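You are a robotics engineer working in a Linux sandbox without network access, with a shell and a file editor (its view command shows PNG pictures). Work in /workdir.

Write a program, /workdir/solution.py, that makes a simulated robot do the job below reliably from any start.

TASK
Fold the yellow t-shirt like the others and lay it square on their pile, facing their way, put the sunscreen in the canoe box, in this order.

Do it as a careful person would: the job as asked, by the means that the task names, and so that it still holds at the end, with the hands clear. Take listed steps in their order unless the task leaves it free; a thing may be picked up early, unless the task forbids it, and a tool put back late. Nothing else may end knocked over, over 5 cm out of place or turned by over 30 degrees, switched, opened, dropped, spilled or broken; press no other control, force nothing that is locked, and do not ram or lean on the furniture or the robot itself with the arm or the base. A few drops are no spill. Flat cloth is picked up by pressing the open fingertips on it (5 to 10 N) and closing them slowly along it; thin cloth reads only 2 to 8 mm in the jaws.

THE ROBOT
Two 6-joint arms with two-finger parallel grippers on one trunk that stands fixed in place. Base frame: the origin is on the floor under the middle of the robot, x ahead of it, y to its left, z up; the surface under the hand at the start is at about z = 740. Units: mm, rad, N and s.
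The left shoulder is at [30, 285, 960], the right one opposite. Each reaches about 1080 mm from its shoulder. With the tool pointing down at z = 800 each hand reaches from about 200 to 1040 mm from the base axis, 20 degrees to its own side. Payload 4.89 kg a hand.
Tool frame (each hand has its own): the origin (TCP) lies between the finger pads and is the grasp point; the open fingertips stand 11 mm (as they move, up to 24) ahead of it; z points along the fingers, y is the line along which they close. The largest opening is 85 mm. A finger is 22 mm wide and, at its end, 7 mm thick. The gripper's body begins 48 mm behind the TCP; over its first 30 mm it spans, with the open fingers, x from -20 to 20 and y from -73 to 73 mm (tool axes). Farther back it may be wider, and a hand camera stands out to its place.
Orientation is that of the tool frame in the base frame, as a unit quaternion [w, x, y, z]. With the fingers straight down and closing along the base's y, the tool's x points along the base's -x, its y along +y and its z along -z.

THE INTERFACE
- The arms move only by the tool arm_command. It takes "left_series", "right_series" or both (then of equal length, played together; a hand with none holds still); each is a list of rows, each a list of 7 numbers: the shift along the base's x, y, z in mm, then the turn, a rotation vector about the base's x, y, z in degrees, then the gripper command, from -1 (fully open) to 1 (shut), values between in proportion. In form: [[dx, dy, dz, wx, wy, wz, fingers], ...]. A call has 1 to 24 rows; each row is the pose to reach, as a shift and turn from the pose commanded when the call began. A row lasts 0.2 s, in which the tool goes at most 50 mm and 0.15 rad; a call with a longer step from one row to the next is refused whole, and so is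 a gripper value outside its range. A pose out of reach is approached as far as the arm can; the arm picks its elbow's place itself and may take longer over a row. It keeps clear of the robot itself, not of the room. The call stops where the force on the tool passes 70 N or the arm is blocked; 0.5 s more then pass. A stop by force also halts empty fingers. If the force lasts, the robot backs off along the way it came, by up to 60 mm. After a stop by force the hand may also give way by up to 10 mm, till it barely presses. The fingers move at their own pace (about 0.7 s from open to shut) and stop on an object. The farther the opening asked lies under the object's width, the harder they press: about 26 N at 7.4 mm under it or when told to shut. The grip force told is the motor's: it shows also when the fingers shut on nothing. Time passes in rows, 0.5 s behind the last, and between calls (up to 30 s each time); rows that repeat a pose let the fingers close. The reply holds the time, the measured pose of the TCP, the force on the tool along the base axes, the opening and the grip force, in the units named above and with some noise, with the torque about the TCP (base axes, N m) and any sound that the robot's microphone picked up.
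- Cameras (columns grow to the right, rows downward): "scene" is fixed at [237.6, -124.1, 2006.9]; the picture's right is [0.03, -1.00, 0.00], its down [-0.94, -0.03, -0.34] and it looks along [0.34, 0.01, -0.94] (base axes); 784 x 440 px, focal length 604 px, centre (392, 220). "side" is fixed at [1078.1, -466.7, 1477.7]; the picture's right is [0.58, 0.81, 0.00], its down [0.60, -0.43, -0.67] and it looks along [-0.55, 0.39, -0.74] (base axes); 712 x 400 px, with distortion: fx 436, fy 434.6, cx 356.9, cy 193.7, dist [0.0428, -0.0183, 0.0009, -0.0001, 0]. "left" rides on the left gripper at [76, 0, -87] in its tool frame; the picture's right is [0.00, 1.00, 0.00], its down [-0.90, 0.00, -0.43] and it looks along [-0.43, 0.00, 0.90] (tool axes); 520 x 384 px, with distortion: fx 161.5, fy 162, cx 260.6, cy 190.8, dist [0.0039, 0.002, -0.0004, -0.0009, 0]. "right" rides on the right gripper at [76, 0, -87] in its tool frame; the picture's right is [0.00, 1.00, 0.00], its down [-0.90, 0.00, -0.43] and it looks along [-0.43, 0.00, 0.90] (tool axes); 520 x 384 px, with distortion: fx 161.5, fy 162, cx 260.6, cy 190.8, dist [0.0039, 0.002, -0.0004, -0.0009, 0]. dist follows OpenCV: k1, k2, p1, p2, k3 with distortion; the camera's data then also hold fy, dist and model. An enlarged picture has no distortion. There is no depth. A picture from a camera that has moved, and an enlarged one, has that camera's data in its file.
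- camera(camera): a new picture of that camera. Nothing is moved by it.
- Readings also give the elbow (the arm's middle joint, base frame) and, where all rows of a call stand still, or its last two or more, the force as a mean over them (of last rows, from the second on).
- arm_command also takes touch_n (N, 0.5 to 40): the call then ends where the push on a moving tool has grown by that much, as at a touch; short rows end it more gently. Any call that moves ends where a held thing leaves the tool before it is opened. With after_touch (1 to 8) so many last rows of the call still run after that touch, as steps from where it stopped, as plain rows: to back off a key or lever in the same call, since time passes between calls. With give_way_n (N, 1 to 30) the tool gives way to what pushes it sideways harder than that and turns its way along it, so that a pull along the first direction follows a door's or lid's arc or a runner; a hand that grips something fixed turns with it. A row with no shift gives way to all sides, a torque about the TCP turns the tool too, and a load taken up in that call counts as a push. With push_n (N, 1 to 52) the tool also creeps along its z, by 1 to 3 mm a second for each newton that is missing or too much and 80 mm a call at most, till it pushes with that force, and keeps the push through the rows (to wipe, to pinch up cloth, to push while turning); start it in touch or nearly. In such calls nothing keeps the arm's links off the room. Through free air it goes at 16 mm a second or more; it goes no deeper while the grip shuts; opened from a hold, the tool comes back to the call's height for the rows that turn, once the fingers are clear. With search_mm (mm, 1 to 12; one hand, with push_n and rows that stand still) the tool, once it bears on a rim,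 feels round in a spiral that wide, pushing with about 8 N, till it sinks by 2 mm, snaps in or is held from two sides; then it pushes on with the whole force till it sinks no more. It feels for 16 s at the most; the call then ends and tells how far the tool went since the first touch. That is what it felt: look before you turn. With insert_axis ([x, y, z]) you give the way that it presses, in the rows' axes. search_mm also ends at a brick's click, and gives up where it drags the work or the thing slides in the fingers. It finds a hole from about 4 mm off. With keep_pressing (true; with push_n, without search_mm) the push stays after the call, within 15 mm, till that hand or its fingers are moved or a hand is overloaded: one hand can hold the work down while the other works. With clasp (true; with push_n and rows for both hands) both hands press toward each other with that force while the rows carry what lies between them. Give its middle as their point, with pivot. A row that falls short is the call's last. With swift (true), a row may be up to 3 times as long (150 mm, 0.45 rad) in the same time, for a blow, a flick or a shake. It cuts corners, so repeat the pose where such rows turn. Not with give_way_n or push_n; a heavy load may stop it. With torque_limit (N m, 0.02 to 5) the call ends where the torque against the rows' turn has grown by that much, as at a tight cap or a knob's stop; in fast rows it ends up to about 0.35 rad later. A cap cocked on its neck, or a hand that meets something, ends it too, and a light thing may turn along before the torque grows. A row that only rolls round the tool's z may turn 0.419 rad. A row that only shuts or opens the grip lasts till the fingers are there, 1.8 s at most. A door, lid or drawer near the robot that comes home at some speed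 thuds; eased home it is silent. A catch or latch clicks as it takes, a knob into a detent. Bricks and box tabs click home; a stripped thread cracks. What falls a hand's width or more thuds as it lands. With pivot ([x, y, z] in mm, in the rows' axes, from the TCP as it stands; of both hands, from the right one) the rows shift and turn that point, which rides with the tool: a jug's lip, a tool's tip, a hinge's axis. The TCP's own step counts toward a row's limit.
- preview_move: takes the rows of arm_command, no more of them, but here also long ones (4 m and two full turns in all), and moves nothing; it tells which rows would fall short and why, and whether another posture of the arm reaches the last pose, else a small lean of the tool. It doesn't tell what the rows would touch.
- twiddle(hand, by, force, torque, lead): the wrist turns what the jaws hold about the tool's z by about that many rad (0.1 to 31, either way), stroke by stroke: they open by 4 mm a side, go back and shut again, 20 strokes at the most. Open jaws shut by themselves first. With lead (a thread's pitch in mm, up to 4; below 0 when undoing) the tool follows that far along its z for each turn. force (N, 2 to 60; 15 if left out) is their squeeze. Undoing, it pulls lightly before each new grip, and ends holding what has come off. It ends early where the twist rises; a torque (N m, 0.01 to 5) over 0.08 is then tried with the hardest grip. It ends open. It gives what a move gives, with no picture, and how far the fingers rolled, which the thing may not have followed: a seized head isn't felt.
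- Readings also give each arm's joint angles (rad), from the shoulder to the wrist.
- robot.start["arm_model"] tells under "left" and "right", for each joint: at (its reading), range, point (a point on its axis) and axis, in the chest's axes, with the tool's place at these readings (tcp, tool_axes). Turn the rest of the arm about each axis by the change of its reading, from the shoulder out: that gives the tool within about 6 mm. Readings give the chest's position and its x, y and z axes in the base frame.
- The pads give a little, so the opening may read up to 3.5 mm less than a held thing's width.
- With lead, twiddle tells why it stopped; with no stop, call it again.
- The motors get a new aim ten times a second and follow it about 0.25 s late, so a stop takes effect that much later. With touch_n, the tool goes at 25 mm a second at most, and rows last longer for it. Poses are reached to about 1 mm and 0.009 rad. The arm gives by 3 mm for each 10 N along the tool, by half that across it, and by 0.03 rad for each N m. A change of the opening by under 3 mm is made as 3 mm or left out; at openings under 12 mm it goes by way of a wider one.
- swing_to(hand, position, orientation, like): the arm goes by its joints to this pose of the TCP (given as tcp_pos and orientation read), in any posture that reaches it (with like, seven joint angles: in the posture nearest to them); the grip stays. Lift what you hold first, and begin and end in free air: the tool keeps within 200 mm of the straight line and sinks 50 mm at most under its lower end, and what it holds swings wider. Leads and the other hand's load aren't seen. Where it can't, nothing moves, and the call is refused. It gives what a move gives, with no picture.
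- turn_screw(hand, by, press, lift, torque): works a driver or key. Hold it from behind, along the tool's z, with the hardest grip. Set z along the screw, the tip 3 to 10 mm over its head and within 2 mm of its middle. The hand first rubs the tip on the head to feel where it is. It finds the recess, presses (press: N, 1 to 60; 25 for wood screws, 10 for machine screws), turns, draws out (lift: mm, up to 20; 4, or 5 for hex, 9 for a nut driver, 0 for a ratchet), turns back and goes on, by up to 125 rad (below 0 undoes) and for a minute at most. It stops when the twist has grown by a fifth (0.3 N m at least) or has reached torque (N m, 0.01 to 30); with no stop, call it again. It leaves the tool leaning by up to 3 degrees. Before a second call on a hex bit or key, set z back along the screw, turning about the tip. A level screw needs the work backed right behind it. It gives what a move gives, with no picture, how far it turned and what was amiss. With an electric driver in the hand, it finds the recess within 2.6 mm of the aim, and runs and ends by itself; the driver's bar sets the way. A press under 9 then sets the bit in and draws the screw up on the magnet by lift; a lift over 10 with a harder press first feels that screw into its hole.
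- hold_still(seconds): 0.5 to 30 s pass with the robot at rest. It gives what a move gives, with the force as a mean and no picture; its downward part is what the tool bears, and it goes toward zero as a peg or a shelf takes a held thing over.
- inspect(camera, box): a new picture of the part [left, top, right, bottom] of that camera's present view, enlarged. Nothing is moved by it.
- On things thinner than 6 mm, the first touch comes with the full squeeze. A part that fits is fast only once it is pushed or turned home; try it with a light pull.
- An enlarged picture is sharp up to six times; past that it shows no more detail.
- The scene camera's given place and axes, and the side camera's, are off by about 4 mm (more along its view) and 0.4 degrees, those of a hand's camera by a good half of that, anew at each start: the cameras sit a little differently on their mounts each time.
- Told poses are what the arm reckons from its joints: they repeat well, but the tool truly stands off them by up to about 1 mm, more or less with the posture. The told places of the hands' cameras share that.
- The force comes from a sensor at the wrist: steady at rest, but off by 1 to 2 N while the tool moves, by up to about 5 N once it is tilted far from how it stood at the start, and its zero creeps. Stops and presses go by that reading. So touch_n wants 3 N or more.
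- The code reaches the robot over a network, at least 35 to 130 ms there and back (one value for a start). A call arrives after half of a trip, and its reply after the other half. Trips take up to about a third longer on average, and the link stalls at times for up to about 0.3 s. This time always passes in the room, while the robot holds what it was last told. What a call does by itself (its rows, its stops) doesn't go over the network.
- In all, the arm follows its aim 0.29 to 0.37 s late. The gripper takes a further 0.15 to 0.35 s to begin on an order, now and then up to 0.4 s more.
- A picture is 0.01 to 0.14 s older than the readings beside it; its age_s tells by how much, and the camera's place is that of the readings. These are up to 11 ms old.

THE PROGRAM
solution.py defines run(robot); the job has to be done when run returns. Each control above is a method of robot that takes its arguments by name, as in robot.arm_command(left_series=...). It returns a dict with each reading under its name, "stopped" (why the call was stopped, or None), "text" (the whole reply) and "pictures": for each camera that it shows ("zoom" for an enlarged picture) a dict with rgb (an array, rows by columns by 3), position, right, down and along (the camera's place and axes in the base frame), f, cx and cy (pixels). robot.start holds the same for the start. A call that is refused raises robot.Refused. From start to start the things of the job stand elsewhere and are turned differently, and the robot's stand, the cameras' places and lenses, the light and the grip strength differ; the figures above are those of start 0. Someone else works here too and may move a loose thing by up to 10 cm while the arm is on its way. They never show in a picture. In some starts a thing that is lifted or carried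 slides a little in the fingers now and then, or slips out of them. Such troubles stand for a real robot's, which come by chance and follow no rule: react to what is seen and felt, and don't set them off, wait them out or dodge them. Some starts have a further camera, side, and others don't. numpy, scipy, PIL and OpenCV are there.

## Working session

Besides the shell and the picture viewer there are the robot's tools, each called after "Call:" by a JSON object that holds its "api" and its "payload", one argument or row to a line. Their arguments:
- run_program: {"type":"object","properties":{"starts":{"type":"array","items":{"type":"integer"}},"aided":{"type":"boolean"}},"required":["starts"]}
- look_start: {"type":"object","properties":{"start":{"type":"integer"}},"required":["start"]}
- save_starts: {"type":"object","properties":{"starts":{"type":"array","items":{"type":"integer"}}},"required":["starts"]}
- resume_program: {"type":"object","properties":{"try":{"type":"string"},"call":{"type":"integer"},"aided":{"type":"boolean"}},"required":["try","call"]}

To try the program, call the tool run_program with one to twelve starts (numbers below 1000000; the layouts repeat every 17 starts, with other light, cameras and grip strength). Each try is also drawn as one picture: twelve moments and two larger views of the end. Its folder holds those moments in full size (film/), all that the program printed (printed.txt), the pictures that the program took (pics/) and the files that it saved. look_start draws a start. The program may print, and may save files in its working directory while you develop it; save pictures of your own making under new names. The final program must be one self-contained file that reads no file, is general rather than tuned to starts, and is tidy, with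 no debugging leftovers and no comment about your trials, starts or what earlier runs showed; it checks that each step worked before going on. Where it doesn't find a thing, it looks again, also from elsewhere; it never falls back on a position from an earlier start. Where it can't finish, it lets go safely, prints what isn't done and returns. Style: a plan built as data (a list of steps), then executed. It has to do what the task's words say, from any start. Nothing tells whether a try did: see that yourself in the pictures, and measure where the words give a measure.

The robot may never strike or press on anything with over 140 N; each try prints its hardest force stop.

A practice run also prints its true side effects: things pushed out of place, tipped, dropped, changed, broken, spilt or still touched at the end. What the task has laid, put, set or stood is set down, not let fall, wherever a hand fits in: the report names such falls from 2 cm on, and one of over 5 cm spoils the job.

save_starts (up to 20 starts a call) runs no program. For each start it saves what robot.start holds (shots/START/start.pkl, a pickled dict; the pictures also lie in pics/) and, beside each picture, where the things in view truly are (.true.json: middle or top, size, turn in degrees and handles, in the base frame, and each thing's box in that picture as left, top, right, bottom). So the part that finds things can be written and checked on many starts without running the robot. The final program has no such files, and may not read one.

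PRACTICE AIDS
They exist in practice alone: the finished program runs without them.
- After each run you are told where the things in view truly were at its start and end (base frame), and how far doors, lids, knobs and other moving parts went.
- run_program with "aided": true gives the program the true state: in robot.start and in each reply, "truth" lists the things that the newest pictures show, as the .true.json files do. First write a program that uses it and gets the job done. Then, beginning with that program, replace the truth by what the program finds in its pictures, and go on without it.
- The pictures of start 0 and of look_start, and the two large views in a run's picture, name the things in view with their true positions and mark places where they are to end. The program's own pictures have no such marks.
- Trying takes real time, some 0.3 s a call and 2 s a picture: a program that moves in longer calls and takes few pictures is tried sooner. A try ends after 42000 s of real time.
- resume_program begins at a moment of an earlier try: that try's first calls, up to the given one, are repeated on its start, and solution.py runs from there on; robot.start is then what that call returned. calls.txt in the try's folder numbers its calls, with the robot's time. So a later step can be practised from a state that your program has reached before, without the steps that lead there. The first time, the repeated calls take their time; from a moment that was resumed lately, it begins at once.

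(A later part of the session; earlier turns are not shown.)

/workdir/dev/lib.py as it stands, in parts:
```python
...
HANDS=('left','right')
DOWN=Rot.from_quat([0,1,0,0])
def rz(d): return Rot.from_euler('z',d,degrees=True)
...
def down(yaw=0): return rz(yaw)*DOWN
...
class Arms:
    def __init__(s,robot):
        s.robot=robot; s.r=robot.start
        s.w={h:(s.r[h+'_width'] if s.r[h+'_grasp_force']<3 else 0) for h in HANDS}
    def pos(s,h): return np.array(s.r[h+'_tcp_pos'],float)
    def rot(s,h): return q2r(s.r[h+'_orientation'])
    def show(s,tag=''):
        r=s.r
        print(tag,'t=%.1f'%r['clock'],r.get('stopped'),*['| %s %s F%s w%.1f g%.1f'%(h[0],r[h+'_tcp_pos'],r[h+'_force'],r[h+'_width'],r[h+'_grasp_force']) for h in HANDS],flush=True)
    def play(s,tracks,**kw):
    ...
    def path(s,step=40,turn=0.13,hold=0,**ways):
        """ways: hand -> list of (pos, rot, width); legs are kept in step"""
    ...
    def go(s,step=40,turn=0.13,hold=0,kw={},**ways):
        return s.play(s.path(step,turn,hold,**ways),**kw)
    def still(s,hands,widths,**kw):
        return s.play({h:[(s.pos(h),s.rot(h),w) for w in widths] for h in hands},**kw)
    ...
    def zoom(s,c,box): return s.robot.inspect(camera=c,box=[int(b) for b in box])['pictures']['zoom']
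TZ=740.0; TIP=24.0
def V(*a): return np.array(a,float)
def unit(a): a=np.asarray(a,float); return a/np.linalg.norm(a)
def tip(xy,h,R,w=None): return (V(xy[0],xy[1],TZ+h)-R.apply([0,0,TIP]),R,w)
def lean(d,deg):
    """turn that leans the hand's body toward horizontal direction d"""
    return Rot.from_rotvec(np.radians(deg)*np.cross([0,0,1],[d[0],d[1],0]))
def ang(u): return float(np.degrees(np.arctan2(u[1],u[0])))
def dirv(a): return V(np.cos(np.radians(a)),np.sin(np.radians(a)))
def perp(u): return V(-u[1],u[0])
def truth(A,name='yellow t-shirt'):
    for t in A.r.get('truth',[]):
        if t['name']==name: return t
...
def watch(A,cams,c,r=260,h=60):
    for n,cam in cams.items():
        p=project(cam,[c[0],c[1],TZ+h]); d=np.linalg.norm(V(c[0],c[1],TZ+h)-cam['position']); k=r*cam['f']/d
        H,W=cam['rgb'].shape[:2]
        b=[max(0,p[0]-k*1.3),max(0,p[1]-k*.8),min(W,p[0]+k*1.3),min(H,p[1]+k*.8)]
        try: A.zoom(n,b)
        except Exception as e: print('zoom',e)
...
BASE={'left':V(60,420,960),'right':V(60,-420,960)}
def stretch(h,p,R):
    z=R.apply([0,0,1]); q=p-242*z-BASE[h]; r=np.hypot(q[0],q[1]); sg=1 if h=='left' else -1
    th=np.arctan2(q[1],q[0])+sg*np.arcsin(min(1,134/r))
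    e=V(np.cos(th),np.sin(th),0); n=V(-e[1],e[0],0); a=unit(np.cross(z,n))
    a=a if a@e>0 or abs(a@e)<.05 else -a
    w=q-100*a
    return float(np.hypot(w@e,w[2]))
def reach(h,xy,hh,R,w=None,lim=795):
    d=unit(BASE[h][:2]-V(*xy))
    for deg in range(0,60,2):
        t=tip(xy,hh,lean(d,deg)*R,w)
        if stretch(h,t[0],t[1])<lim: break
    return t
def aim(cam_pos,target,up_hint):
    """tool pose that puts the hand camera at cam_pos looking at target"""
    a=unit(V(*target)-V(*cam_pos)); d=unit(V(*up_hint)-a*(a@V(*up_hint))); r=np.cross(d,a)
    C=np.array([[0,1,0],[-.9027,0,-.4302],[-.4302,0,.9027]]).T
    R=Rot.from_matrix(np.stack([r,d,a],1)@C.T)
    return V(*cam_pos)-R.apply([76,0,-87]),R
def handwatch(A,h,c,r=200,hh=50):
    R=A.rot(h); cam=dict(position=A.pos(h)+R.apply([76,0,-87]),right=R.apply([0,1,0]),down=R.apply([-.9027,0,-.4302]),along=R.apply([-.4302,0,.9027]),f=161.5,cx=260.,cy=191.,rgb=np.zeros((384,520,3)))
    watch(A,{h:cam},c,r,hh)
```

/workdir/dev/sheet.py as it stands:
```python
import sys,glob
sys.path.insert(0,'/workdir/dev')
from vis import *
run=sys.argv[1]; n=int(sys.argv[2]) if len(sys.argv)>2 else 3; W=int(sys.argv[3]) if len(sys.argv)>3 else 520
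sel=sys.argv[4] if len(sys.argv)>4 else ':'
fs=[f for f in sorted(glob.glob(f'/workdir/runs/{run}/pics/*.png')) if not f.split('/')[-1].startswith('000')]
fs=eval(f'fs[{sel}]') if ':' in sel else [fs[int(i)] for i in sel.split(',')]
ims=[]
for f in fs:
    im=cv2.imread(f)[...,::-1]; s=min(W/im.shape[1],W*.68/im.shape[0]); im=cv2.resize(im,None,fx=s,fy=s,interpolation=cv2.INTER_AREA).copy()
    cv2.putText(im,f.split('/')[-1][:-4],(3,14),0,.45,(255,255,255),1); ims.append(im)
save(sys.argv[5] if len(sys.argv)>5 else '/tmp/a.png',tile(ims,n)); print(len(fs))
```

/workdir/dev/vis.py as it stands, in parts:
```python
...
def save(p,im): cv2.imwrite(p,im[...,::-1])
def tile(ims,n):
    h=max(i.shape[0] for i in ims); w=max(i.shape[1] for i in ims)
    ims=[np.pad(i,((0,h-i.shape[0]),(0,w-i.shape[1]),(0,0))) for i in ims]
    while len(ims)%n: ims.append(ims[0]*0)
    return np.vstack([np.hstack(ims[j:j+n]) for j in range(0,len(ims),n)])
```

View /tmp/a.png

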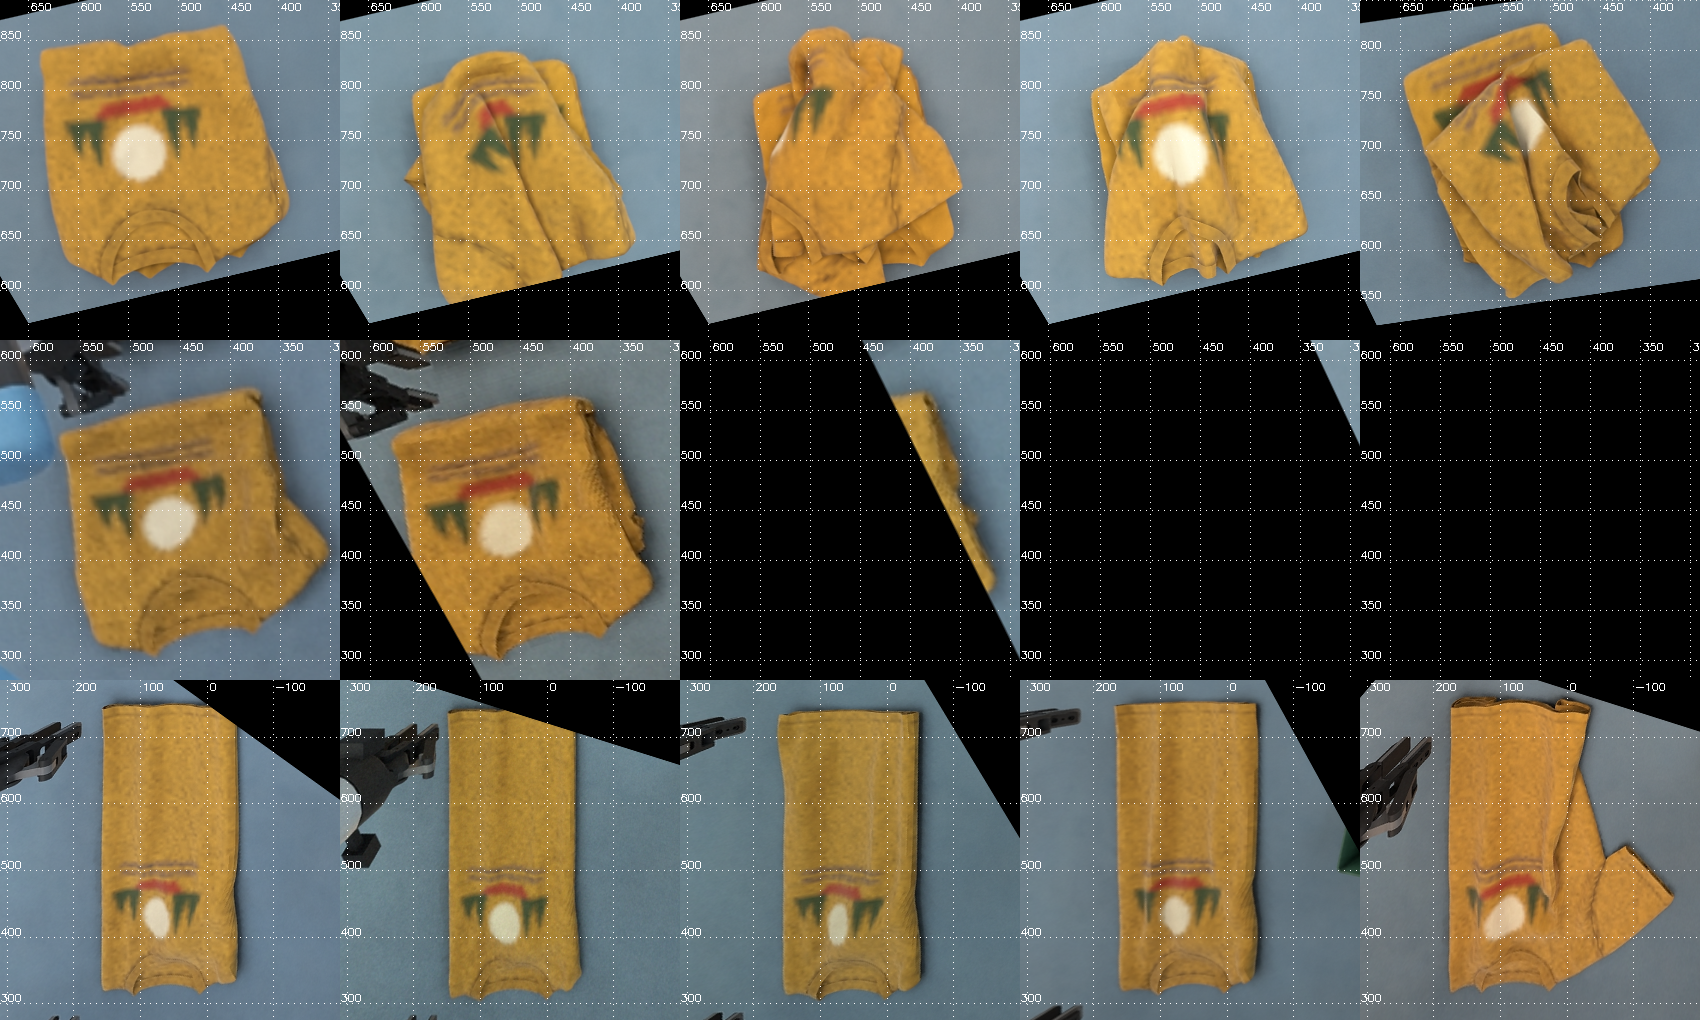

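```bash
cd /workdir; grep -v "^{" runs/006_start51/printed.txt | head -10 | cut -c1-170; for s in 0 17 68; do grep "^{" runs/006_start$s/printed.txt | head -2 | cut -c150-420; done; python3 dev/sheet.py 006_start51 3 500 0:3; python3 - <<'EOF'
import sys; sys.path.insert(0,'/workdir/dev')
from vis import *
import glob
ims=[cv2.imread('/tmp/a.png')[...,::-1][:,i*500:(i+1)*500] for i in range(3)]
for s in (17,68,20):
    f=sorted(glob.glob(f'/workdir/runs/006_start{s}/pics/*zoom.png'))[0]
    ims.append(cv2.resize(cv2.imread(f)[...,::-1],(560,315)))
save('/tmp/a.png',tile(ims,3))
EOF
```

```text
T0 1798844093.239462
VAR d
pinched t=12.3 None | l [543.5, 186.4, 765.5] F[-0.2, -2.9, 4.2] w5.3 g4.3 | r [530.8, -11.2, 766.3] F[1.1, 1.5, 7.8] w5.3 g3.5
dragged t=14.8 None | l [347.0, 175.1, 766.8] F[-0.5, -2.9, 0.2] w5.3 g4.6 | r [347.5, -25.7, 766.4] F[0.3, 2.8, 2.0] w4.8 g3.1
released t=17.1 None | l [347.9, 175.9, 817.7] F[-0.6, 0.2, -0.3] w32.4 g0.1 | r [347.4, -26.3, 815.4] F[0.2, 0.0, -0.6] w32.0 g0.0
pinched t=30.3 None | l [742.1, -22.1, 765.6] F[0.1, -0.9, 7.0] w3.7 g28.3 | r [346.2, -19.6, 766.3] F[0.2, 0.2, 6.9] w7.1 g3.0
down t=33.8 None | l [744.4, -37.1, 782.0] F[-0.1, -0.1, 0.1] w3.7 g27.9 | r [341.8, -35.5, 781.8] F[-0.1, 0.2, -0.1] w0.0 g14.5
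released t=36.1 None | l [744.4, -51.9, 831.8] F[0.2, -0.3, -0.7] w21.6 g0.1 | r [341.6, -50.1, 832.4] F[-0.3, 0.4, -0.7] w22.1 g0.1
pinched t=44.8 None | l [748.6, 146.9, 765.8] F[-0.7, -1.1, 7.4] w3.9 g27.9 | r [353.5, 150.3, 766.3] F[0.8, 1.4, 6.0] w3.7 g27.9
down t=50.9 None | l [751.1, 153.1, 782.0] F[-0.9, -0.1, 0.0] w3.9 g27.7 | r [349.7, 155.2, 781.7] F[-0.2, -0.4, -0.2] w3.7 g28.0
-95.0, 742.0]], 'top_z': 757.0, 'own_corners': [[744.0, -95.0, 742.0], [749.0, 236.0, 743.0], [403.0, 322.0, 741.0], [413.0, -163.0, 741.0]], 'lies_open': 1.0, 'neck': [322.0, 72.0, 742.0]}
49.0, 751.0]], 'top_z': 764.0, 'own_corners': [[742.0, 4.0, 741.0], [746.0, 213.0, 743.0], [399.0, 298.0, 742.0], [403.0, 47.0, 741.0]], 'lies_open': 0.8, 'neck': [318.0, 44.0, 742.0]}
234.0, 743.0]], 'top_z': 763.0, 'own_corners': [[743.0, -97.0, 742.0], [748.0, 234.0, 743.0], [404.0, 322.0, 741.0], [424.0, -159.0, 741.0]], 'lies_open': 1.0, 'neck': [321.0, 71.0, 742.0]}
49.0, 751.0]], 'top_z': 763.0, 'own_corners': [[745.0, 5.0, 741.0], [746.0, 210.0, 743.0], [398.0, 295.0, 742.0], [417.0, 50.0, 741.0]], 'lies_open': 0.8, 'neck': [319.0, 39.0, 742.0]}
234.0, 743.0]], 'top_z': 757.0, 'own_corners': [[743.0, -96.0, 742.0], [751.0, 234.0, 743.0], [404.0, 323.0, 741.0], [409.0, -163.0, 741.0]], 'lies_open': 1.0, 'neck': [322.0, 75.0, 742.0]}
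07.0, 743.0]], 'top_z': 770.0, 'own_corners': [[742.0, 5.0, 742.0], [748.0, 207.0, 743.0], [402.0, 298.0, 742.0], [405.0, 63.0, 741.0]], 'lies_open': 0.79, 'neck': [319.0, 45.0, 742.0]}
3
```

View /tmp/a.png

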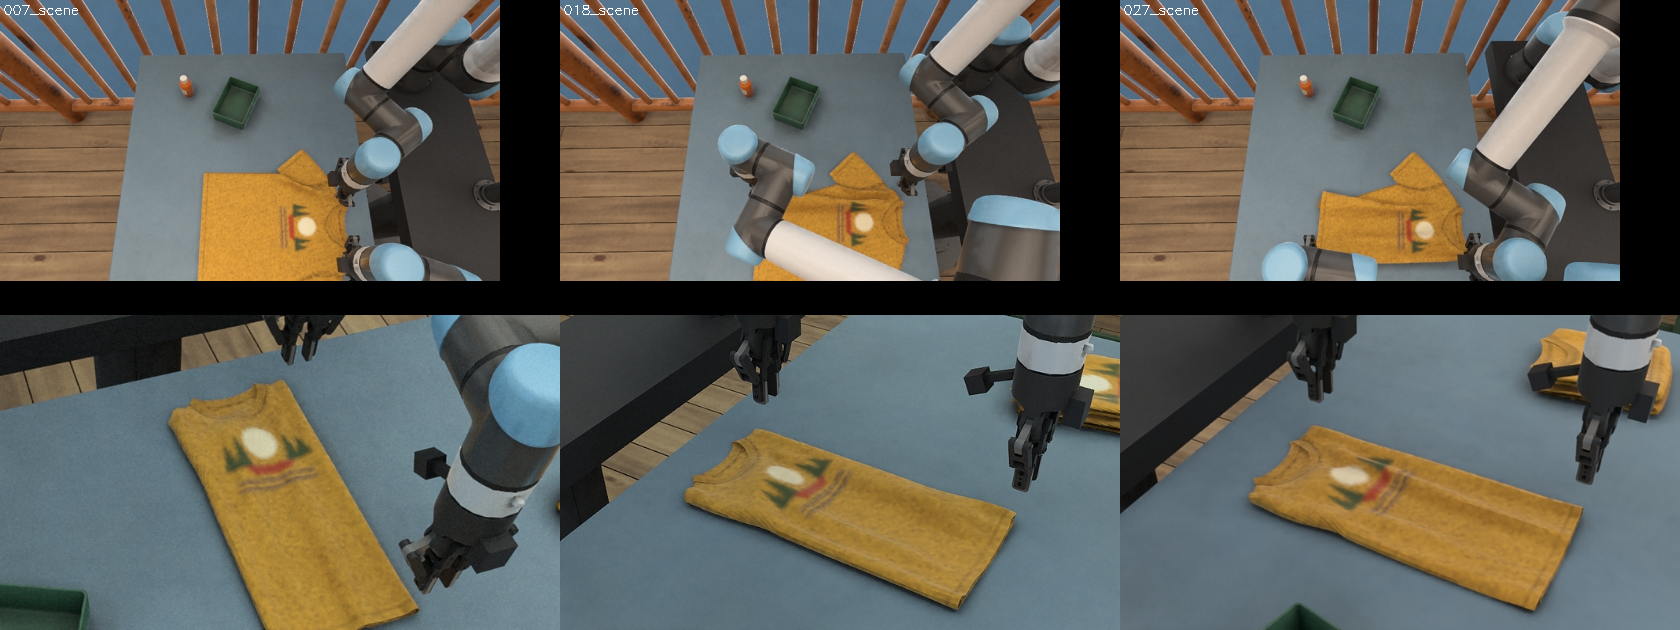

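```bash
cd /workdir
cat > dev/f1.py <<'EOF'
import sys
LOG=open('log.txt','w')
def log(*a): print(*a,file=LOG,flush=True)
Arms.show=lambda s,tag='': log(tag,'t=%.1f'%s.r['clock'],s.r.get('stopped') or '',*['| %s %s F%s w%.1f g%.1f'%(h[0],np.round(s.r[h+'_tcp_pos']).astype(int).tolist(),np.round(s.r[h+'_force']).astype(int).tolist(),s.r[h+'_width'],s.r[h+'_grasp_force']) for h in HANDS])
def azimuth(h,xy):
    q=V(*xy[:2])-BASE[h][:2]; return ang(q)+(1 if h=='left' else -1)*np.degrees(np.arcsin(134/np.linalg.norm(q)))
def reach_along(h,xy,hh,R,d,w=None,lim=795):
    for deg in range(0,40,1):
        t=tip(xy,hh,lean(d,deg)*R,w)
        if stretch(h,t[0],t[1])<lim: break
    return deg
def flip_keys(n,u,xe,psi=-12,rl=0):
    v=perp(u); a=n+u*24+v*92; b=n+u*418+v*92; half=np.linalg.norm(b-a)/2+3
    a0=ang(u); a1=180+psi; U=dirv(psi); W=perp(U)
    yl=max(-180,azimuth('left',b)-168-a0)
    tl=reach_along('left',b,0,down(a0+yl),-u)
    grip={'right':lean(u,rl)*down(a0),'left':lean(-u,tl)*down(a0+yl)}
    hem=V(xe+30+16+258*W[0],345); Me=hem+U*half; M0=(a+b)/2
    keys=[(M0+V(-15,-15),a0,45),(V(min(M0[0]-40,660),M0[1]-40),a0+22,230),(V(560,150),80,400),(Me-W*340+U*40,a1-25,390),(Me-W*350,a1,365),
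          (Me-W*310,a1,325),(Me-W*170,a1,175),(Me-W*80,a1,80),(Me-W*22,a1,28),(Me,a1,20)]
    ways={h:[] for h in HANDS}
    for i,(M,al,hh) in enumerate(keys):
        for h,sg in (('left',1),('right',-1)):
            R=rz(al-a0)*grip[h] if i<2 else down(al+(yl if h=='left' else 0))
            ways[h].append(reach(h,M+dirv(al)*sg*half,hh,R))
    return {'right':(a,grip['right']),'left':(b,grip['left'])},ways
def pv(A,tag,**ways):
    a={}
    for h,t in ways.items():
        p0,r0=A.pos(h),A.rot(h)
        a[h+'_series']=[[*map(float,p-p0),*map(float,np.degrees((r*r0.inv()).as_rotvec())),0] for p,r,w in t]
    try:
        r=A.robot.preview_move(**a); print(tag,'->',r['text'][:330].replace('\n',' | ').replace('; another posture of the arm reaches the last pose',''))
    except Exception as e: print(tag,'EXC',e)
EOF
cat > dev/p2.py <<'EOF'
def run(robot):
    A=Arms(robot)
    A.go(left=[tip((750,300),260,down(-90))],right=[tip((500,-50),260,down(0))])
    for n,a,xe in (((579,145),0,300),((418,130),0,200),((509,89),-4,250),((554,31),2,290),((478,52),6,220),((549,131),-3,290)):
        for rl in (0,15):
            g,ways=flip_keys(V(*n),dirv(a),xe,rl=rl)
            pv(A,f'{n} rl{rl}',**{h:[tip(g[h][0],45,g[h][1]),tip(g[h][0],0,g[h][1])]+ways[h] for h in HANDS})
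EOF
cat dev/lib.py dev/f1.py dev/p2.py > solution.py
```

```text
(no output)
```

Call:
{"api": "run_program", "payload": {
  "starts": [0],
  "aided": true
}}

```text
start 0: the program ran to its end; ended at 4 s after 13 calls; force stops 0; side effects: none; picture: runs/007_start0/film.png
truly, at the start (base frame, mm): yellow t-shirt middle [712.0, 75.0, 742.0], its own corners (two of the hem, then the upper outer ends) [[932.0, -106.0, 742.0], [954.0, 226.0, 742.0], [614.0, 335.0, 743.0], [581.0, -169.0, 743.0]], the middle of its top edge [509.0, 89.0, 742.0], 100% lying open; sunscreen middle [809.0, -384.0, 789.0], turned 96.0 degrees; camp box top [642.0, -328.0, 744.0], turned 67.0 degrees; canoe box middle [642.0, -328.0, 767.0], turned 67.0 degrees; folded yellow t-shirt middle [720.0, 508.0, 771.0], turned 103.0 degrees; folded yellow t-shirt middle [721.0, 499.0, 750.0], turned 100.0 degrees
truly, at the end (base frame, mm): yellow t-shirt middle [712.0, 75.0, 742.0], its own corners (two of the hem, then the upper outer ends) [[932.0, -106.0, 742.0], [954.0, 226.0, 742.0], [614.0, 335.0, 743.0], [581.0, -169.0, 743.0]], the middle of its top edge [509.0, 89.0, 742.0], 100% lying open; sunscreen middle [809.0, -384.0, 789.0], turned 96.0 degrees; camp box top [642.0, -328.0, 744.0], turned 67.0 degrees; folded yellow t-shirt middle [720.0, 508.0, 771.0], turned 103.0 degrees; folded yellow t-shirt middle [721.0, 499.0, 750.0], turned 100.0 degrees; canoe box middle [642.0, -328.0, 767.0], turned 67.0 degrees
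(579, 145) rl0 -> left hand would fall short: row 1 (row 1: the arm would meet the other arm; short by 4.0 mm and 0.017 rad) | right hand would fall short: row 3 (row 3: the arm would meet the other arm; short by 13.0 mm and 0.0 rad)
(579, 145) rl15 -> every row is in reach
(418, 130) rl0 -> left hand would fall short: row 11, 12 (row 11: the arm would meet the robot's body; short by 27.0 mm and 0.0 rad; no clear posture reaches the last pose from here; it does with the tool turned by [-0.175, 0.192, 0.0] rad about the base axes)
(418, 130) rl15 -> left hand would fall short: row 11, 12 (row 11: the arm would meet the robot's body; short by 27.0 mm and 0.0 rad; no clear posture reaches the last pose from here; it does with the tool turned by [-0.175, 0.192, 0.0] rad about the base axes)
(509, 89) rl0 -> left hand would fall short: row 1, 2, 3 (row 1: the arm would meet the other arm; short by 13.0 mm and 0.07 rad) | right hand would fall short: row 1, 2 (row 1: the arm would meet the other arm; short by 10.0 mm and 0.0 rad)
(509, 89) rl15 -> every row is in reach
(554, 31) rl0 -> every row is in reach
(554, 31) rl15 -> every row is in reach
(478, 52) rl0 -> every row is in reach
(478, 52) rl15 -> every row is in reach
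(549, 131) rl0 -> left hand would fall short: row 1, 2, 3 (row 1: the arm would meet the other arm; short by 14.0 mm and 0.052 rad) | right hand would fall short: row 1, 2 (row 1: the arm would meet the other arm; short by 9.0 mm and 0.0 rad)
(549, 131) rl15 -> every row is in reach
```

```bash
cd /workdir; sed -i 's/hem=V(xe+30+16+258\*W\[0\],345)/hem=V(max(365,xe+30+16+258*W[0]),320)/' dev/f1.py
cat > dev/f2.py <<'EOF'
IDS={237:0,397:17,727:34,606:51,597:68,468:20,551:37,826:54,816:71}
_play=Arms.play
def play(s,tracks,**kw):
    r=_play(s,tracks,**kw)
    if 'push_n' not in kw and 'touch_n' not in kw:
        for h,t in tracks.items():
            e=np.linalg.norm(s.pos(h)-t[-1][0])
            if e>6: log('!!! SHORT',h,round(e),r['text'][:260].replace('\n',' | '))
    return r
Arms.play=play
def pinch(A,pts,w=34,h0=45,force=7,top=4,slide=None):
    W=w if isinstance(w,dict) else {h:w for h in pts}
    A.go(**{h:[tip(p,h0,R,W[h]),tip(p,top,R,W[h])] for h,(p,R) in pts.items()},step=45,turn=.145,hold=1)
    hs=list(pts)
    A.play({h:[(A.pos(h),A.rot(h),W[h])]*2 for h in hs},push_n=force)
    tr={}
    for h in hs:
        d=V(*slide[h],0) if slide else V(0,0,0)
        ws=list(np.linspace(W[h],18,4))[1:]+[0,0,0,0]
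        tr[h]=[(A.pos(h)+d*(W[h]-max(x,4))/2,A.rot(h),x) for x in ws]
    A.play(tr,push_n=force); A.show('pinched')
    for k in range(2):
        weak=[h for h in hs if A.r[h+'_grasp_force']<10]
        if not weak: break
        A.still(weak,[0]*4); A.show('wait')
        weak=[h for h in hs if A.r[h+'_grasp_force']<10]
        if not weak: break
        A.still(weak,[16,0,0,0]); A.show('regrip')
def letgo(A,hs,w=24,back=50):
    ways={}
    for h in hs:
        p,R=A.pos(h),A.rot(h); z=R.apply([0,0,1])
        ways[h]=[(p,R,w),(p,R,w),(p-z*back*.5,R,w),(p-z*back+[0,0,20],R,w)]
    A.go(**ways,step=25); A.show('released')
def shirt(A):
    t=truth(A); log(t); return t
def survey(A,c,psi,hh=300,rpark=None):
    W=perp(dirv(psi))
    ways=dict(left=[tip(c-W*25,hh,down(psi-90),85)])
    if rpark: ways['right']=[rpark]
    A.go(**ways,step=48,turn=.145)
    A.zoom('left',[110,10,410,232]); return shirt(A)
def tractrix(g0,a0,g1,a1,L,n=60,k=1.0):
    r0,r1=g0-dirv(a0)*L,g1-dirv(a1)*L; d=np.linalg.norm(r1-r0)*k
    t=np.linspace(0,1,n)[:,None]; m0,m1=dirv(a0)*d,dirv(a1)*d
    r=(2*t**3-3*t**2+1)*r0+(t**3-2*t**2+t)*m0+(-2*t**3+3*t**2)*r1+(t**3-t**2)*m1
    dr=(6*t**2-6*t)*r0+(3*t**2-4*t+1)*m0+(-6*t**2+6*t)*r1+(3*t**2-2*t)*m1
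    e=dr/np.linalg.norm(dr,axis=1)[:,None]
    return r+e*L,np.degrees(np.unwrap(np.arctan2(e[:,1],e[:,0])))
def boxdist(p,C,U,hl=114,hw=95):
    q=np.abs([(p-C)@U,(p-C)@perp(U)])-[hl,hw]
    return np.linalg.norm(np.maximum(q,0))+min(max(q),0)
EOF
cat > dev/e4.py <<'EOF'
def run(robot):
    t0=time.time()
    A=Arms(robot); P=robot.start['pictures']; cams={'side':P['side']}
    sid=IDS[int(P['scene']['position'][0])]
    v2,v4={0:('a','diag'),17:('b','side'),34:('c','cornerU'),51:('a','side'),68:('c','diag'),20:('b','cornerU')}[sid]; log('VAR',v2,v4)
    C,pa=(V(720,508),13) if sid%17==0 else (V(666,519),8); xe=250
    t=[t for t in robot.start['truth'] if t['name']=='yellow t-shirt'][0]
    n=V(*t['neck'][:2]); u=unit((V(*t['own_corners'][0][:2])+V(*t['own_corners'][1][:2]))/2-n)
    psi=-12; U=dirv(psi); W=perp(U)
    g,ways=flip_keys(n,u,xe,psi,15)
    A.go(left=[tip(g['left'][0]-u*60,120,down(-85),34),tip(g['left'][0],60,g['left'][1],34)],right=[tip(g['right'][0]+V(0,-250),200,down(0),34)],step=48,turn=.145)
    pinch(A,g,w=36)
    A.go(step=28,**{h:ways[h][:2] for h in HANDS}); A.show('lifted')
    A.go(step=35,hold=3,**{h:ways[h][2:5] for h in HANDS}); A.show('turned'); watch(A,cams,V(480,50),300,150)
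    A.go(step=22,**{h:ways[h][5:] for h in HANDS}); A.show('laid')
    letgo(A,HANDS)
    c=(ways['left'][-1][0][:2]+ways['right'][-1][0][:2])/2-W*150
    t=survey(A,c,psi,320,tip(c+U*170-W*300,150,down(psi)))
    log('time',time.time()-t0)
    # P2
    n=V(*t['neck'][:2]); hc=V(*t['own_corners'][0][:2]); st=V(*t['own_corners'][3][:2])
    for k in range(3): U=unit(n-(hc+W*166)); W=perp(U)
    psi=ang(U); log('psi',psi)
    off=lambda p: (n-p)@W-90
    R=down(psi); wS=34
    gs=st+W*(48-wS/2)-U*6; es=off(st)-48
    if v2=='a': gh=hc+W*25+U*15; eh=off(hc)-42; Rh=R; wH=34; sl=W
    if v2=='b': gh=hc+W*12+U*26; eh=off(hc)-12; Rh=down(psi+90); wH=36; sl=U
    if v2=='c': gh=hc+W*8+U*15; eh=off(hc)-28; Rh=lean(-W,5)*R; wH=40; sl=W
    A.go(left=[tip(gh,70,Rh,wH)],step=48,turn=.145)
    pinch(A,{'right':(gs,R),'left':(gh,Rh)},w={'right':wS,'left':wH},slide={'right':W,'left':sl})
    ways={}
    for h,e,R0,ln in (('right',es,R,0),('left',eh,Rh,40)):
        p0=(A.pos(h)+A.rot(h).apply([0,0,TIP]))[:2]
        if h=='left' and v2=='b': p0=p0-U*10
        ways[h]=[reach(h,p0+W*(e*(1-np.cos(th))-6*th/np.pi),4+e*.88*np.sin(th)+14*min(1,th),lean(W,ln*th/np.pi)*R0) for th in np.linspace(0,np.pi,9)[1:]]
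    A.go(step=22,**{h:ways[h][:4] for h in HANDS}); A.show('mid'); watch(A,cams,n-U*220,280,60)
    A.go(step=22,**{h:ways[h][4:] for h in HANDS}); A.show('over')
    letgo(A,HANDS)
    c=n-U*215
    t=survey(A,c,psi,280,tip(c+U*190-W*220,130,down(psi+60)))
    log('time',time.time()-t0)
    # P3
    n=V(*t['neck'][:2]); cs=np.array(t['corners'])[:,:2]; s=(cs-c)@U; hem=cs[s<0].mean(0); top=cs[s>0].mean(0)
    U=unit(top-hem); W=perp(U); psi=ang(U); n=n+W*((top-n)@W); L=(n-hem)@U; log('strip',psi,L)
    Rs={'left':down(psi-90),'right':down(psi+90)}; sg={'left':1,'right':-1}
    tl=reach_along('right',n-U*27-W*70,0,Rs['right'],-W); Rs['right']=lean(-W,tl)*Rs['right']
    A.go(**{h:[tip(n-U*27+W*sg[h]*72,90,Rs[h],40)] for h in HANDS},step=48,turn=.145)
    pinch(A,{h:(n-U*27+W*sg[h]*70,Rs[h]) for h in HANDS},w=40,top=8,slide={h:-U for h in HANDS})
    e=(L+6)/2-47; Rs={'left':down(psi-90),'right':down(psi+90)}
    ways={h:[reach(h,n-U*(47+e*(1-np.cos(th))-4*th/np.pi)+W*sg[h]*72,6+e*.85*np.sin(th)+18*min(1,th),lean(-U,30*max(0,th/np.pi*2-1))*Rs[h]) for th in np.linspace(0,np.pi,11)[1:]] for h in HANDS}
    A.go(step=25,**{h:ways[h][:5] for h in HANDS}); A.show('mid'); watch(A,cams,n-U*260,250,60)
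    A.go(step=22,**{h:ways[h][5:] for h in HANDS}); A.show('over')
    letgo(A,HANDS)
    c=hem+U*105
    PU=dirv(pa); PW=perp(PU)
    t=survey(A,c,psi,230,tip(c-W*300+U*60,200,down(psi+90)))
    log('time',time.time()-t0)
    # P4
    cs=np.array(t['corners'])[:,:2]; s=(cs-cs.mean(0))@U; F=cs[s>0].mean(0); B=cs[s<0].mean(0); U=unit(F-B); W=perp(U); psi=ang(U)
    wid=np.ptp((cs[s>0]-F)@W); c=F-U*110; log('package',F,psi,wid)
    rp,rR=aim((*(C-PW*430+PU*20),TZ+250),(*(C-PW*120-PU*60),TZ+110),(0,0,1))
    look=lambda r=260: handwatch(A,'right',C-PW*90-PU*50,r,60)
    if v4=='diag': loc=V(110-24,wid/2-24); ca=42
    if v4=='cornerU': loc=V(110-14,wid/2-26); ca=0
    if v4=='side': loc=V(5,wid/2-14); ca=90
    g0=c+U*loc[0]+W*loc[1]; cd=dirv(psi+ca); R=down(psi+ca-90)
    A.go(left=[tip(g0,80,lean(cd,10)*R,45)],step=48,turn=.145)
    pinch(A,{'left':(g0,lean(cd,10)*R)},w=45,top=12,h0=60,slide={'left':-cd})
    loc=loc-dirv(ca)*20; g0=c+U*loc[0]+W*loc[1]
    b=ang(loc); r=np.linalg.norm(loc); Lr=r+7000/r
    g1=C+PU*loc[0]+PW*loc[1]+dirv(pa+b)*8
    G,al=tractrix(g0,psi+b,g1,pa+b,Lr)
    S=np.r_[0,np.cumsum(np.linalg.norm(np.diff(G,axis=0),axis=1))]
    way=[]
    for s in np.linspace(0,S[-1],int(S[-1]/18)+1)[1:]:
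        p=V(np.interp(s,S,G[:,0]),np.interp(s,S,G[:,1])); a=np.interp(s,S,al); d=boxdist(p,C,PU); left=S[-1]-s
        hh=np.interp(d,[30,140],[110,35]); hh=min(hh,np.interp(left,[0,25,110,190],[62,70,85,115]))
        way.append(tip(p,hh,down(a-b+ca-90)))
    log('path',[np.round(w[0]).astype(int).tolist() for w in way[::3]])
    k=len(way)
    A.go(left=way[:k-14],step=25); A.go(right=[(rp,rR)],step=48,turn=.145); look()
    for i in (14,10,6): A.go(left=way[k-i:k-i+4] if i>6 else way[k-i:],step=25); look()
    A.show('on pile')
    letgo(A,['left'],w=30)
    A.go(left=[tip(C+PU*30,260,down(pa),85)],step=48,turn=.145); handwatch(A,'right',C,180,70); handwatch(A,'left',C,200,50)
    shirt(A); log('time',time.time()-t0)
EOF
cat dev/lib.py dev/f1.py dev/f2.py dev/e4.py > solution.py; python3 -c "
import os; os.chdir('/tmp')
exec(open('/workdir/solution.py').read())
G,al=tractrix(V(530,290),28,V(810,626),53,170); print(G[::8].round(),al[::8].round())
G,al=tractrix(V(450,300),78,V(700,570),103,170); print(G[::8].round(),al[::8].round())
C=V(720,508);PU=dirv(13);PW=perp(PU)
p,R=aim((*(C-PW*430+PU*20),TZ+250),(*(C-PW*120-PU*60),TZ+110),(0,0,1)); print(p,R.apply([0,0,1]),stretch('right',p,R))
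"
```

```text
[[530. 290.]
 [576. 328.]
 [620. 369.]
 [661. 412.]
 [700. 457.]
 [736. 505.]
 [770. 555.]
 [800. 606.]] [28. 31. 35. 38. 42. 45. 48. 52.]
[[450. 300.]
 [557. 307.]
 [638. 305.]
 [710. 317.]
 [776. 344.]
 [827. 391.]
 [832. 471.]
 [745. 554.]] [78. 47. 30. 23. 23. 30. 50. 89.]
[783.44158198 195.02774835 974.00066513] [-0.30202334  0.58091661 -0.75585567] 842.846154863219
```

```bash
cd /workdir; ls; ls dev; cat dev/lib.py
```

```text
dev
pics
runs
shots
solution.py
start0
e1.py
e2.py
e3.py
e4.py
f1.py
f2.py
lib.py
p1.py
p2.py
sheet.py
vis.py
import time, numpy as np, cv2
from scipy.spatial.transform import Rotation as Rot, Slerp
HANDS=('left','right')
DOWN=Rot.from_quat([0,1,0,0])
def rz(d): return Rot.from_euler('z',d,degrees=True)
def ry(d): return Rot.from_euler('y',d,degrees=True)
def rx(d): return Rot.from_euler('x',d,degrees=True)
def down(yaw=0): return rz(yaw)*DOWN
def q2r(q): return Rot.from_quat([q[1],q[2],q[3],q[0]])
def r2q(r): q=r.as_quat(); return [float(q[3]),float(q[0]),float(q[1]),float(q[2])]
def gcmd(w): return float(np.clip(1-2*w/85,-1,1))
class Arms:
    def __init__(s,robot):
        s.robot=robot; s.r=robot.start
        s.w={h:(s.r[h+'_width'] if s.r[h+'_grasp_force']<3 else 0) for h in HANDS}
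    def pos(s,h): return np.array(s.r[h+'_tcp_pos'],float)
    def rot(s,h): return q2r(s.r[h+'_orientation'])
    def show(s,tag=''):
        r=s.r
        print(tag,'t=%.1f'%r['clock'],r.get('stopped'),*['| %s %s F%s w%.1f g%.1f'%(h[0],r[h+'_tcp_pos'],r[h+'_force'],r[h+'_width'],r[h+'_grasp_force']) for h in HANDS],flush=True)
    def play(s,tracks,**kw):
        n=max(len(t) for t in tracks.values())
        for i in range(0,n,24):
            a={}
            for h,t in tracks.items():
                p0,r0=s.pos(h),s.rot(h)
                t=t+[t[-1]]*(n-len(t))
                a[h+'_series']=[[*map(float,p-p0),*map(float,np.degrees((r*r0.inv()).as_rotvec())),gcmd(w)] for p,r,w in t[i:i+24]]
                s.w[h]=t[i:i+24][-1][2]
            s.r=s.robot.arm_command(**a,**kw)
            if s.r['stopped']: break
        return s.r
    def path(s,step=40,turn=0.13,hold=0,**ways):
        """ways: hand -> list of (pos, rot, width); legs are kept in step"""
        cur={h:(s.pos(h),s.rot(h),s.w[h]) for h in ways}
        tr={h:[] for h in ways}
        for k in range(max(len(w) for w in ways.values())):
            nxt={}
            for h,w in ways.items():
                g=tuple(w[min(k,len(w)-1)])+(None,None)
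                nxt[h]=tuple(c if v is None else (np.array(v,float) if i==0 else v) for i,(v,c) in enumerate(zip(g[:3],cur[h])))
            n=max(1,*[int(np.ceil(max(np.linalg.norm(nxt[h][0]-cur[h][0])/step,(nxt[h][1]*cur[h][1].inv()).magnitude()/turn))) for h in ways])
            for h in ways:
                (p0,r0,w0),(p1,r1,w1)=cur[h],nxt[h]
                d=(r1*r0.inv()).as_rotvec()
                for i in range(1,n+1):
                    f=i/n; tr[h].append((p0+(p1-p0)*f,Rot.from_rotvec(d*f)*r0,w0+(w1-w0)*f))
            cur=nxt
        for h in ways: tr[h]+= [tr[h][-1]]*hold
        return tr
    def go(s,step=40,turn=0.13,hold=0,kw={},**ways):
        return s.play(s.path(step,turn,hold,**ways),**kw)
    def still(s,hands,widths,**kw):
        return s.play({h:[(s.pos(h),s.rot(h),w) for w in widths] for h in hands},**kw)
    def pic(s,c): return s.robot.camera(camera=c)['pictures'][c]
    def zoom(s,c,box): return s.robot.inspect(camera=c,box=[int(b) for b in box])['pictures']['zoom']
TZ=740.0; TIP=24.0
def V(*a): return np.array(a,float)
def unit(a): a=np.asarray(a,float); return a/np.linalg.norm(a)
def tip(xy,h,R,w=None): return (V(xy[0],xy[1],TZ+h)-R.apply([0,0,TIP]),R,w)
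def lean(d,deg):
    """turn that leans the hand's body toward horizontal direction d"""
    return Rot.from_rotvec(np.radians(deg)*np.cross([0,0,1],[d[0],d[1],0]))
def ang(u): return float(np.degrees(np.arctan2(u[1],u[0])))
def dirv(a): return V(np.cos(np.radians(a)),np.sin(np.radians(a)))
def perp(u): return V(-u[1],u[0])
def truth(A,name='yellow t-shirt'):
    for t in A.r.get('truth',[]):
        if t['name']==name: return t
def project(cam,P):
    P=np.asarray(P,float)-np.asarray(cam['position'])
    z=P@np.asarray(cam['along']); x=P@np.asarray(cam['right'])/z; y=P@np.asarray(cam['down'])/z
    return np.stack([cam['f']*x+cam['cx'],cam.get('fy',cam['f'])*y+cam['cy']],-1)
def watch(A,cams,c,r=260,h=60):
    for n,cam in cams.items():
        p=project(cam,[c[0],c[1],TZ+h]); d=np.linalg.norm(V(c[0],c[1],TZ+h)-cam['position']); k=r*cam['f']/d
        H,W=cam['rgb'].shape[:2]
        b=[max(0,p[0]-k*1.3),max(0,p[1]-k*.8),min(W,p[0]+k*1.3),min(H,p[1]+k*.8)]
        try: A.zoom(n,b)
        except Exception as e: print('zoom',e)
def pinch(A,pts,w=30,h0=45,force=7,top=4):
    A.go(**{h:[tip(p,h0,R,w),tip(p,top,R,w)] for h,(p,R) in pts.items()},step=45)
    hs=list(pts)
    A.still(hs,[w]*2,push_n=force)
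    A.still(hs,list(np.linspace(w,0,5))[1:]+[0],push_n=force); A.show('pinched')
def release(A,hs,w=22,up=70,away=None):
    ways={}
    for h in hs:
        p,R=A.pos(h),A.rot(h); d=V(0,0,0) if away is None else V(*away[h],0)
        ways[h]=[(p,R,w),(p,R,w),(p+d*.5+[0,0,up*.4],R,w),(p+d+[0,0,up],R,w)]
    A.go(**ways,step=25); A.show('released')
BASE={'left':V(60,420,960),'right':V(60,-420,960)}
def stretch(h,p,R):
    z=R.apply([0,0,1]); q=p-242*z-BASE[h]; r=np.hypot(q[0],q[1]); sg=1 if h=='left' else -1
    th=np.arctan2(q[1],q[0])+sg*np.arcsin(min(1,134/r))
    e=V(np.cos(th),np.sin(th),0); n=V(-e[1],e[0],0); a=unit(np.cross(z,n))
    a=a if a@e>0 or abs(a@e)<.05 else -a
    w=q-100*a
    return float(np.hypot(w@e,w[2]))
def reach(h,xy,hh,R,w=None,lim=795):
    d=unit(BASE[h][:2]-V(*xy))
    for deg in range(0,60,2):
        t=tip(xy,hh,lean(d,deg)*R,w)
        if stretch(h,t[0],t[1])<lim: break
    return t
def aim(cam_pos,target,up_hint):
    """tool pose that puts the hand camera at cam_pos looking at target"""
    a=unit(V(*target)-V(*cam_pos)); d=unit(V(*up_hint)-a*(a@V(*up_hint))); r=np.cross(d,a)
    C=np.array([[0,1,0],[-.9027,0,-.4302],[-.4302,0,.9027]]).T
    R=Rot.from_matrix(np.stack([r,d,a],1)@C.T)
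    return V(*cam_pos)-R.apply([76,0,-87]),R
def handwatch(A,h,c,r=200,hh=50):
    R=A.rot(h); cam=dict(position=A.pos(h)+R.apply([76,0,-87]),right=R.apply([0,1,0]),down=R.apply([-.9027,0,-.4302]),along=R.apply([-.4302,0,.9027]),f=161.5,cx=260.,cy=191.,rgb=np.zeros((384,520,3)))
    watch(A,{h:cam},c,r,hh)
```

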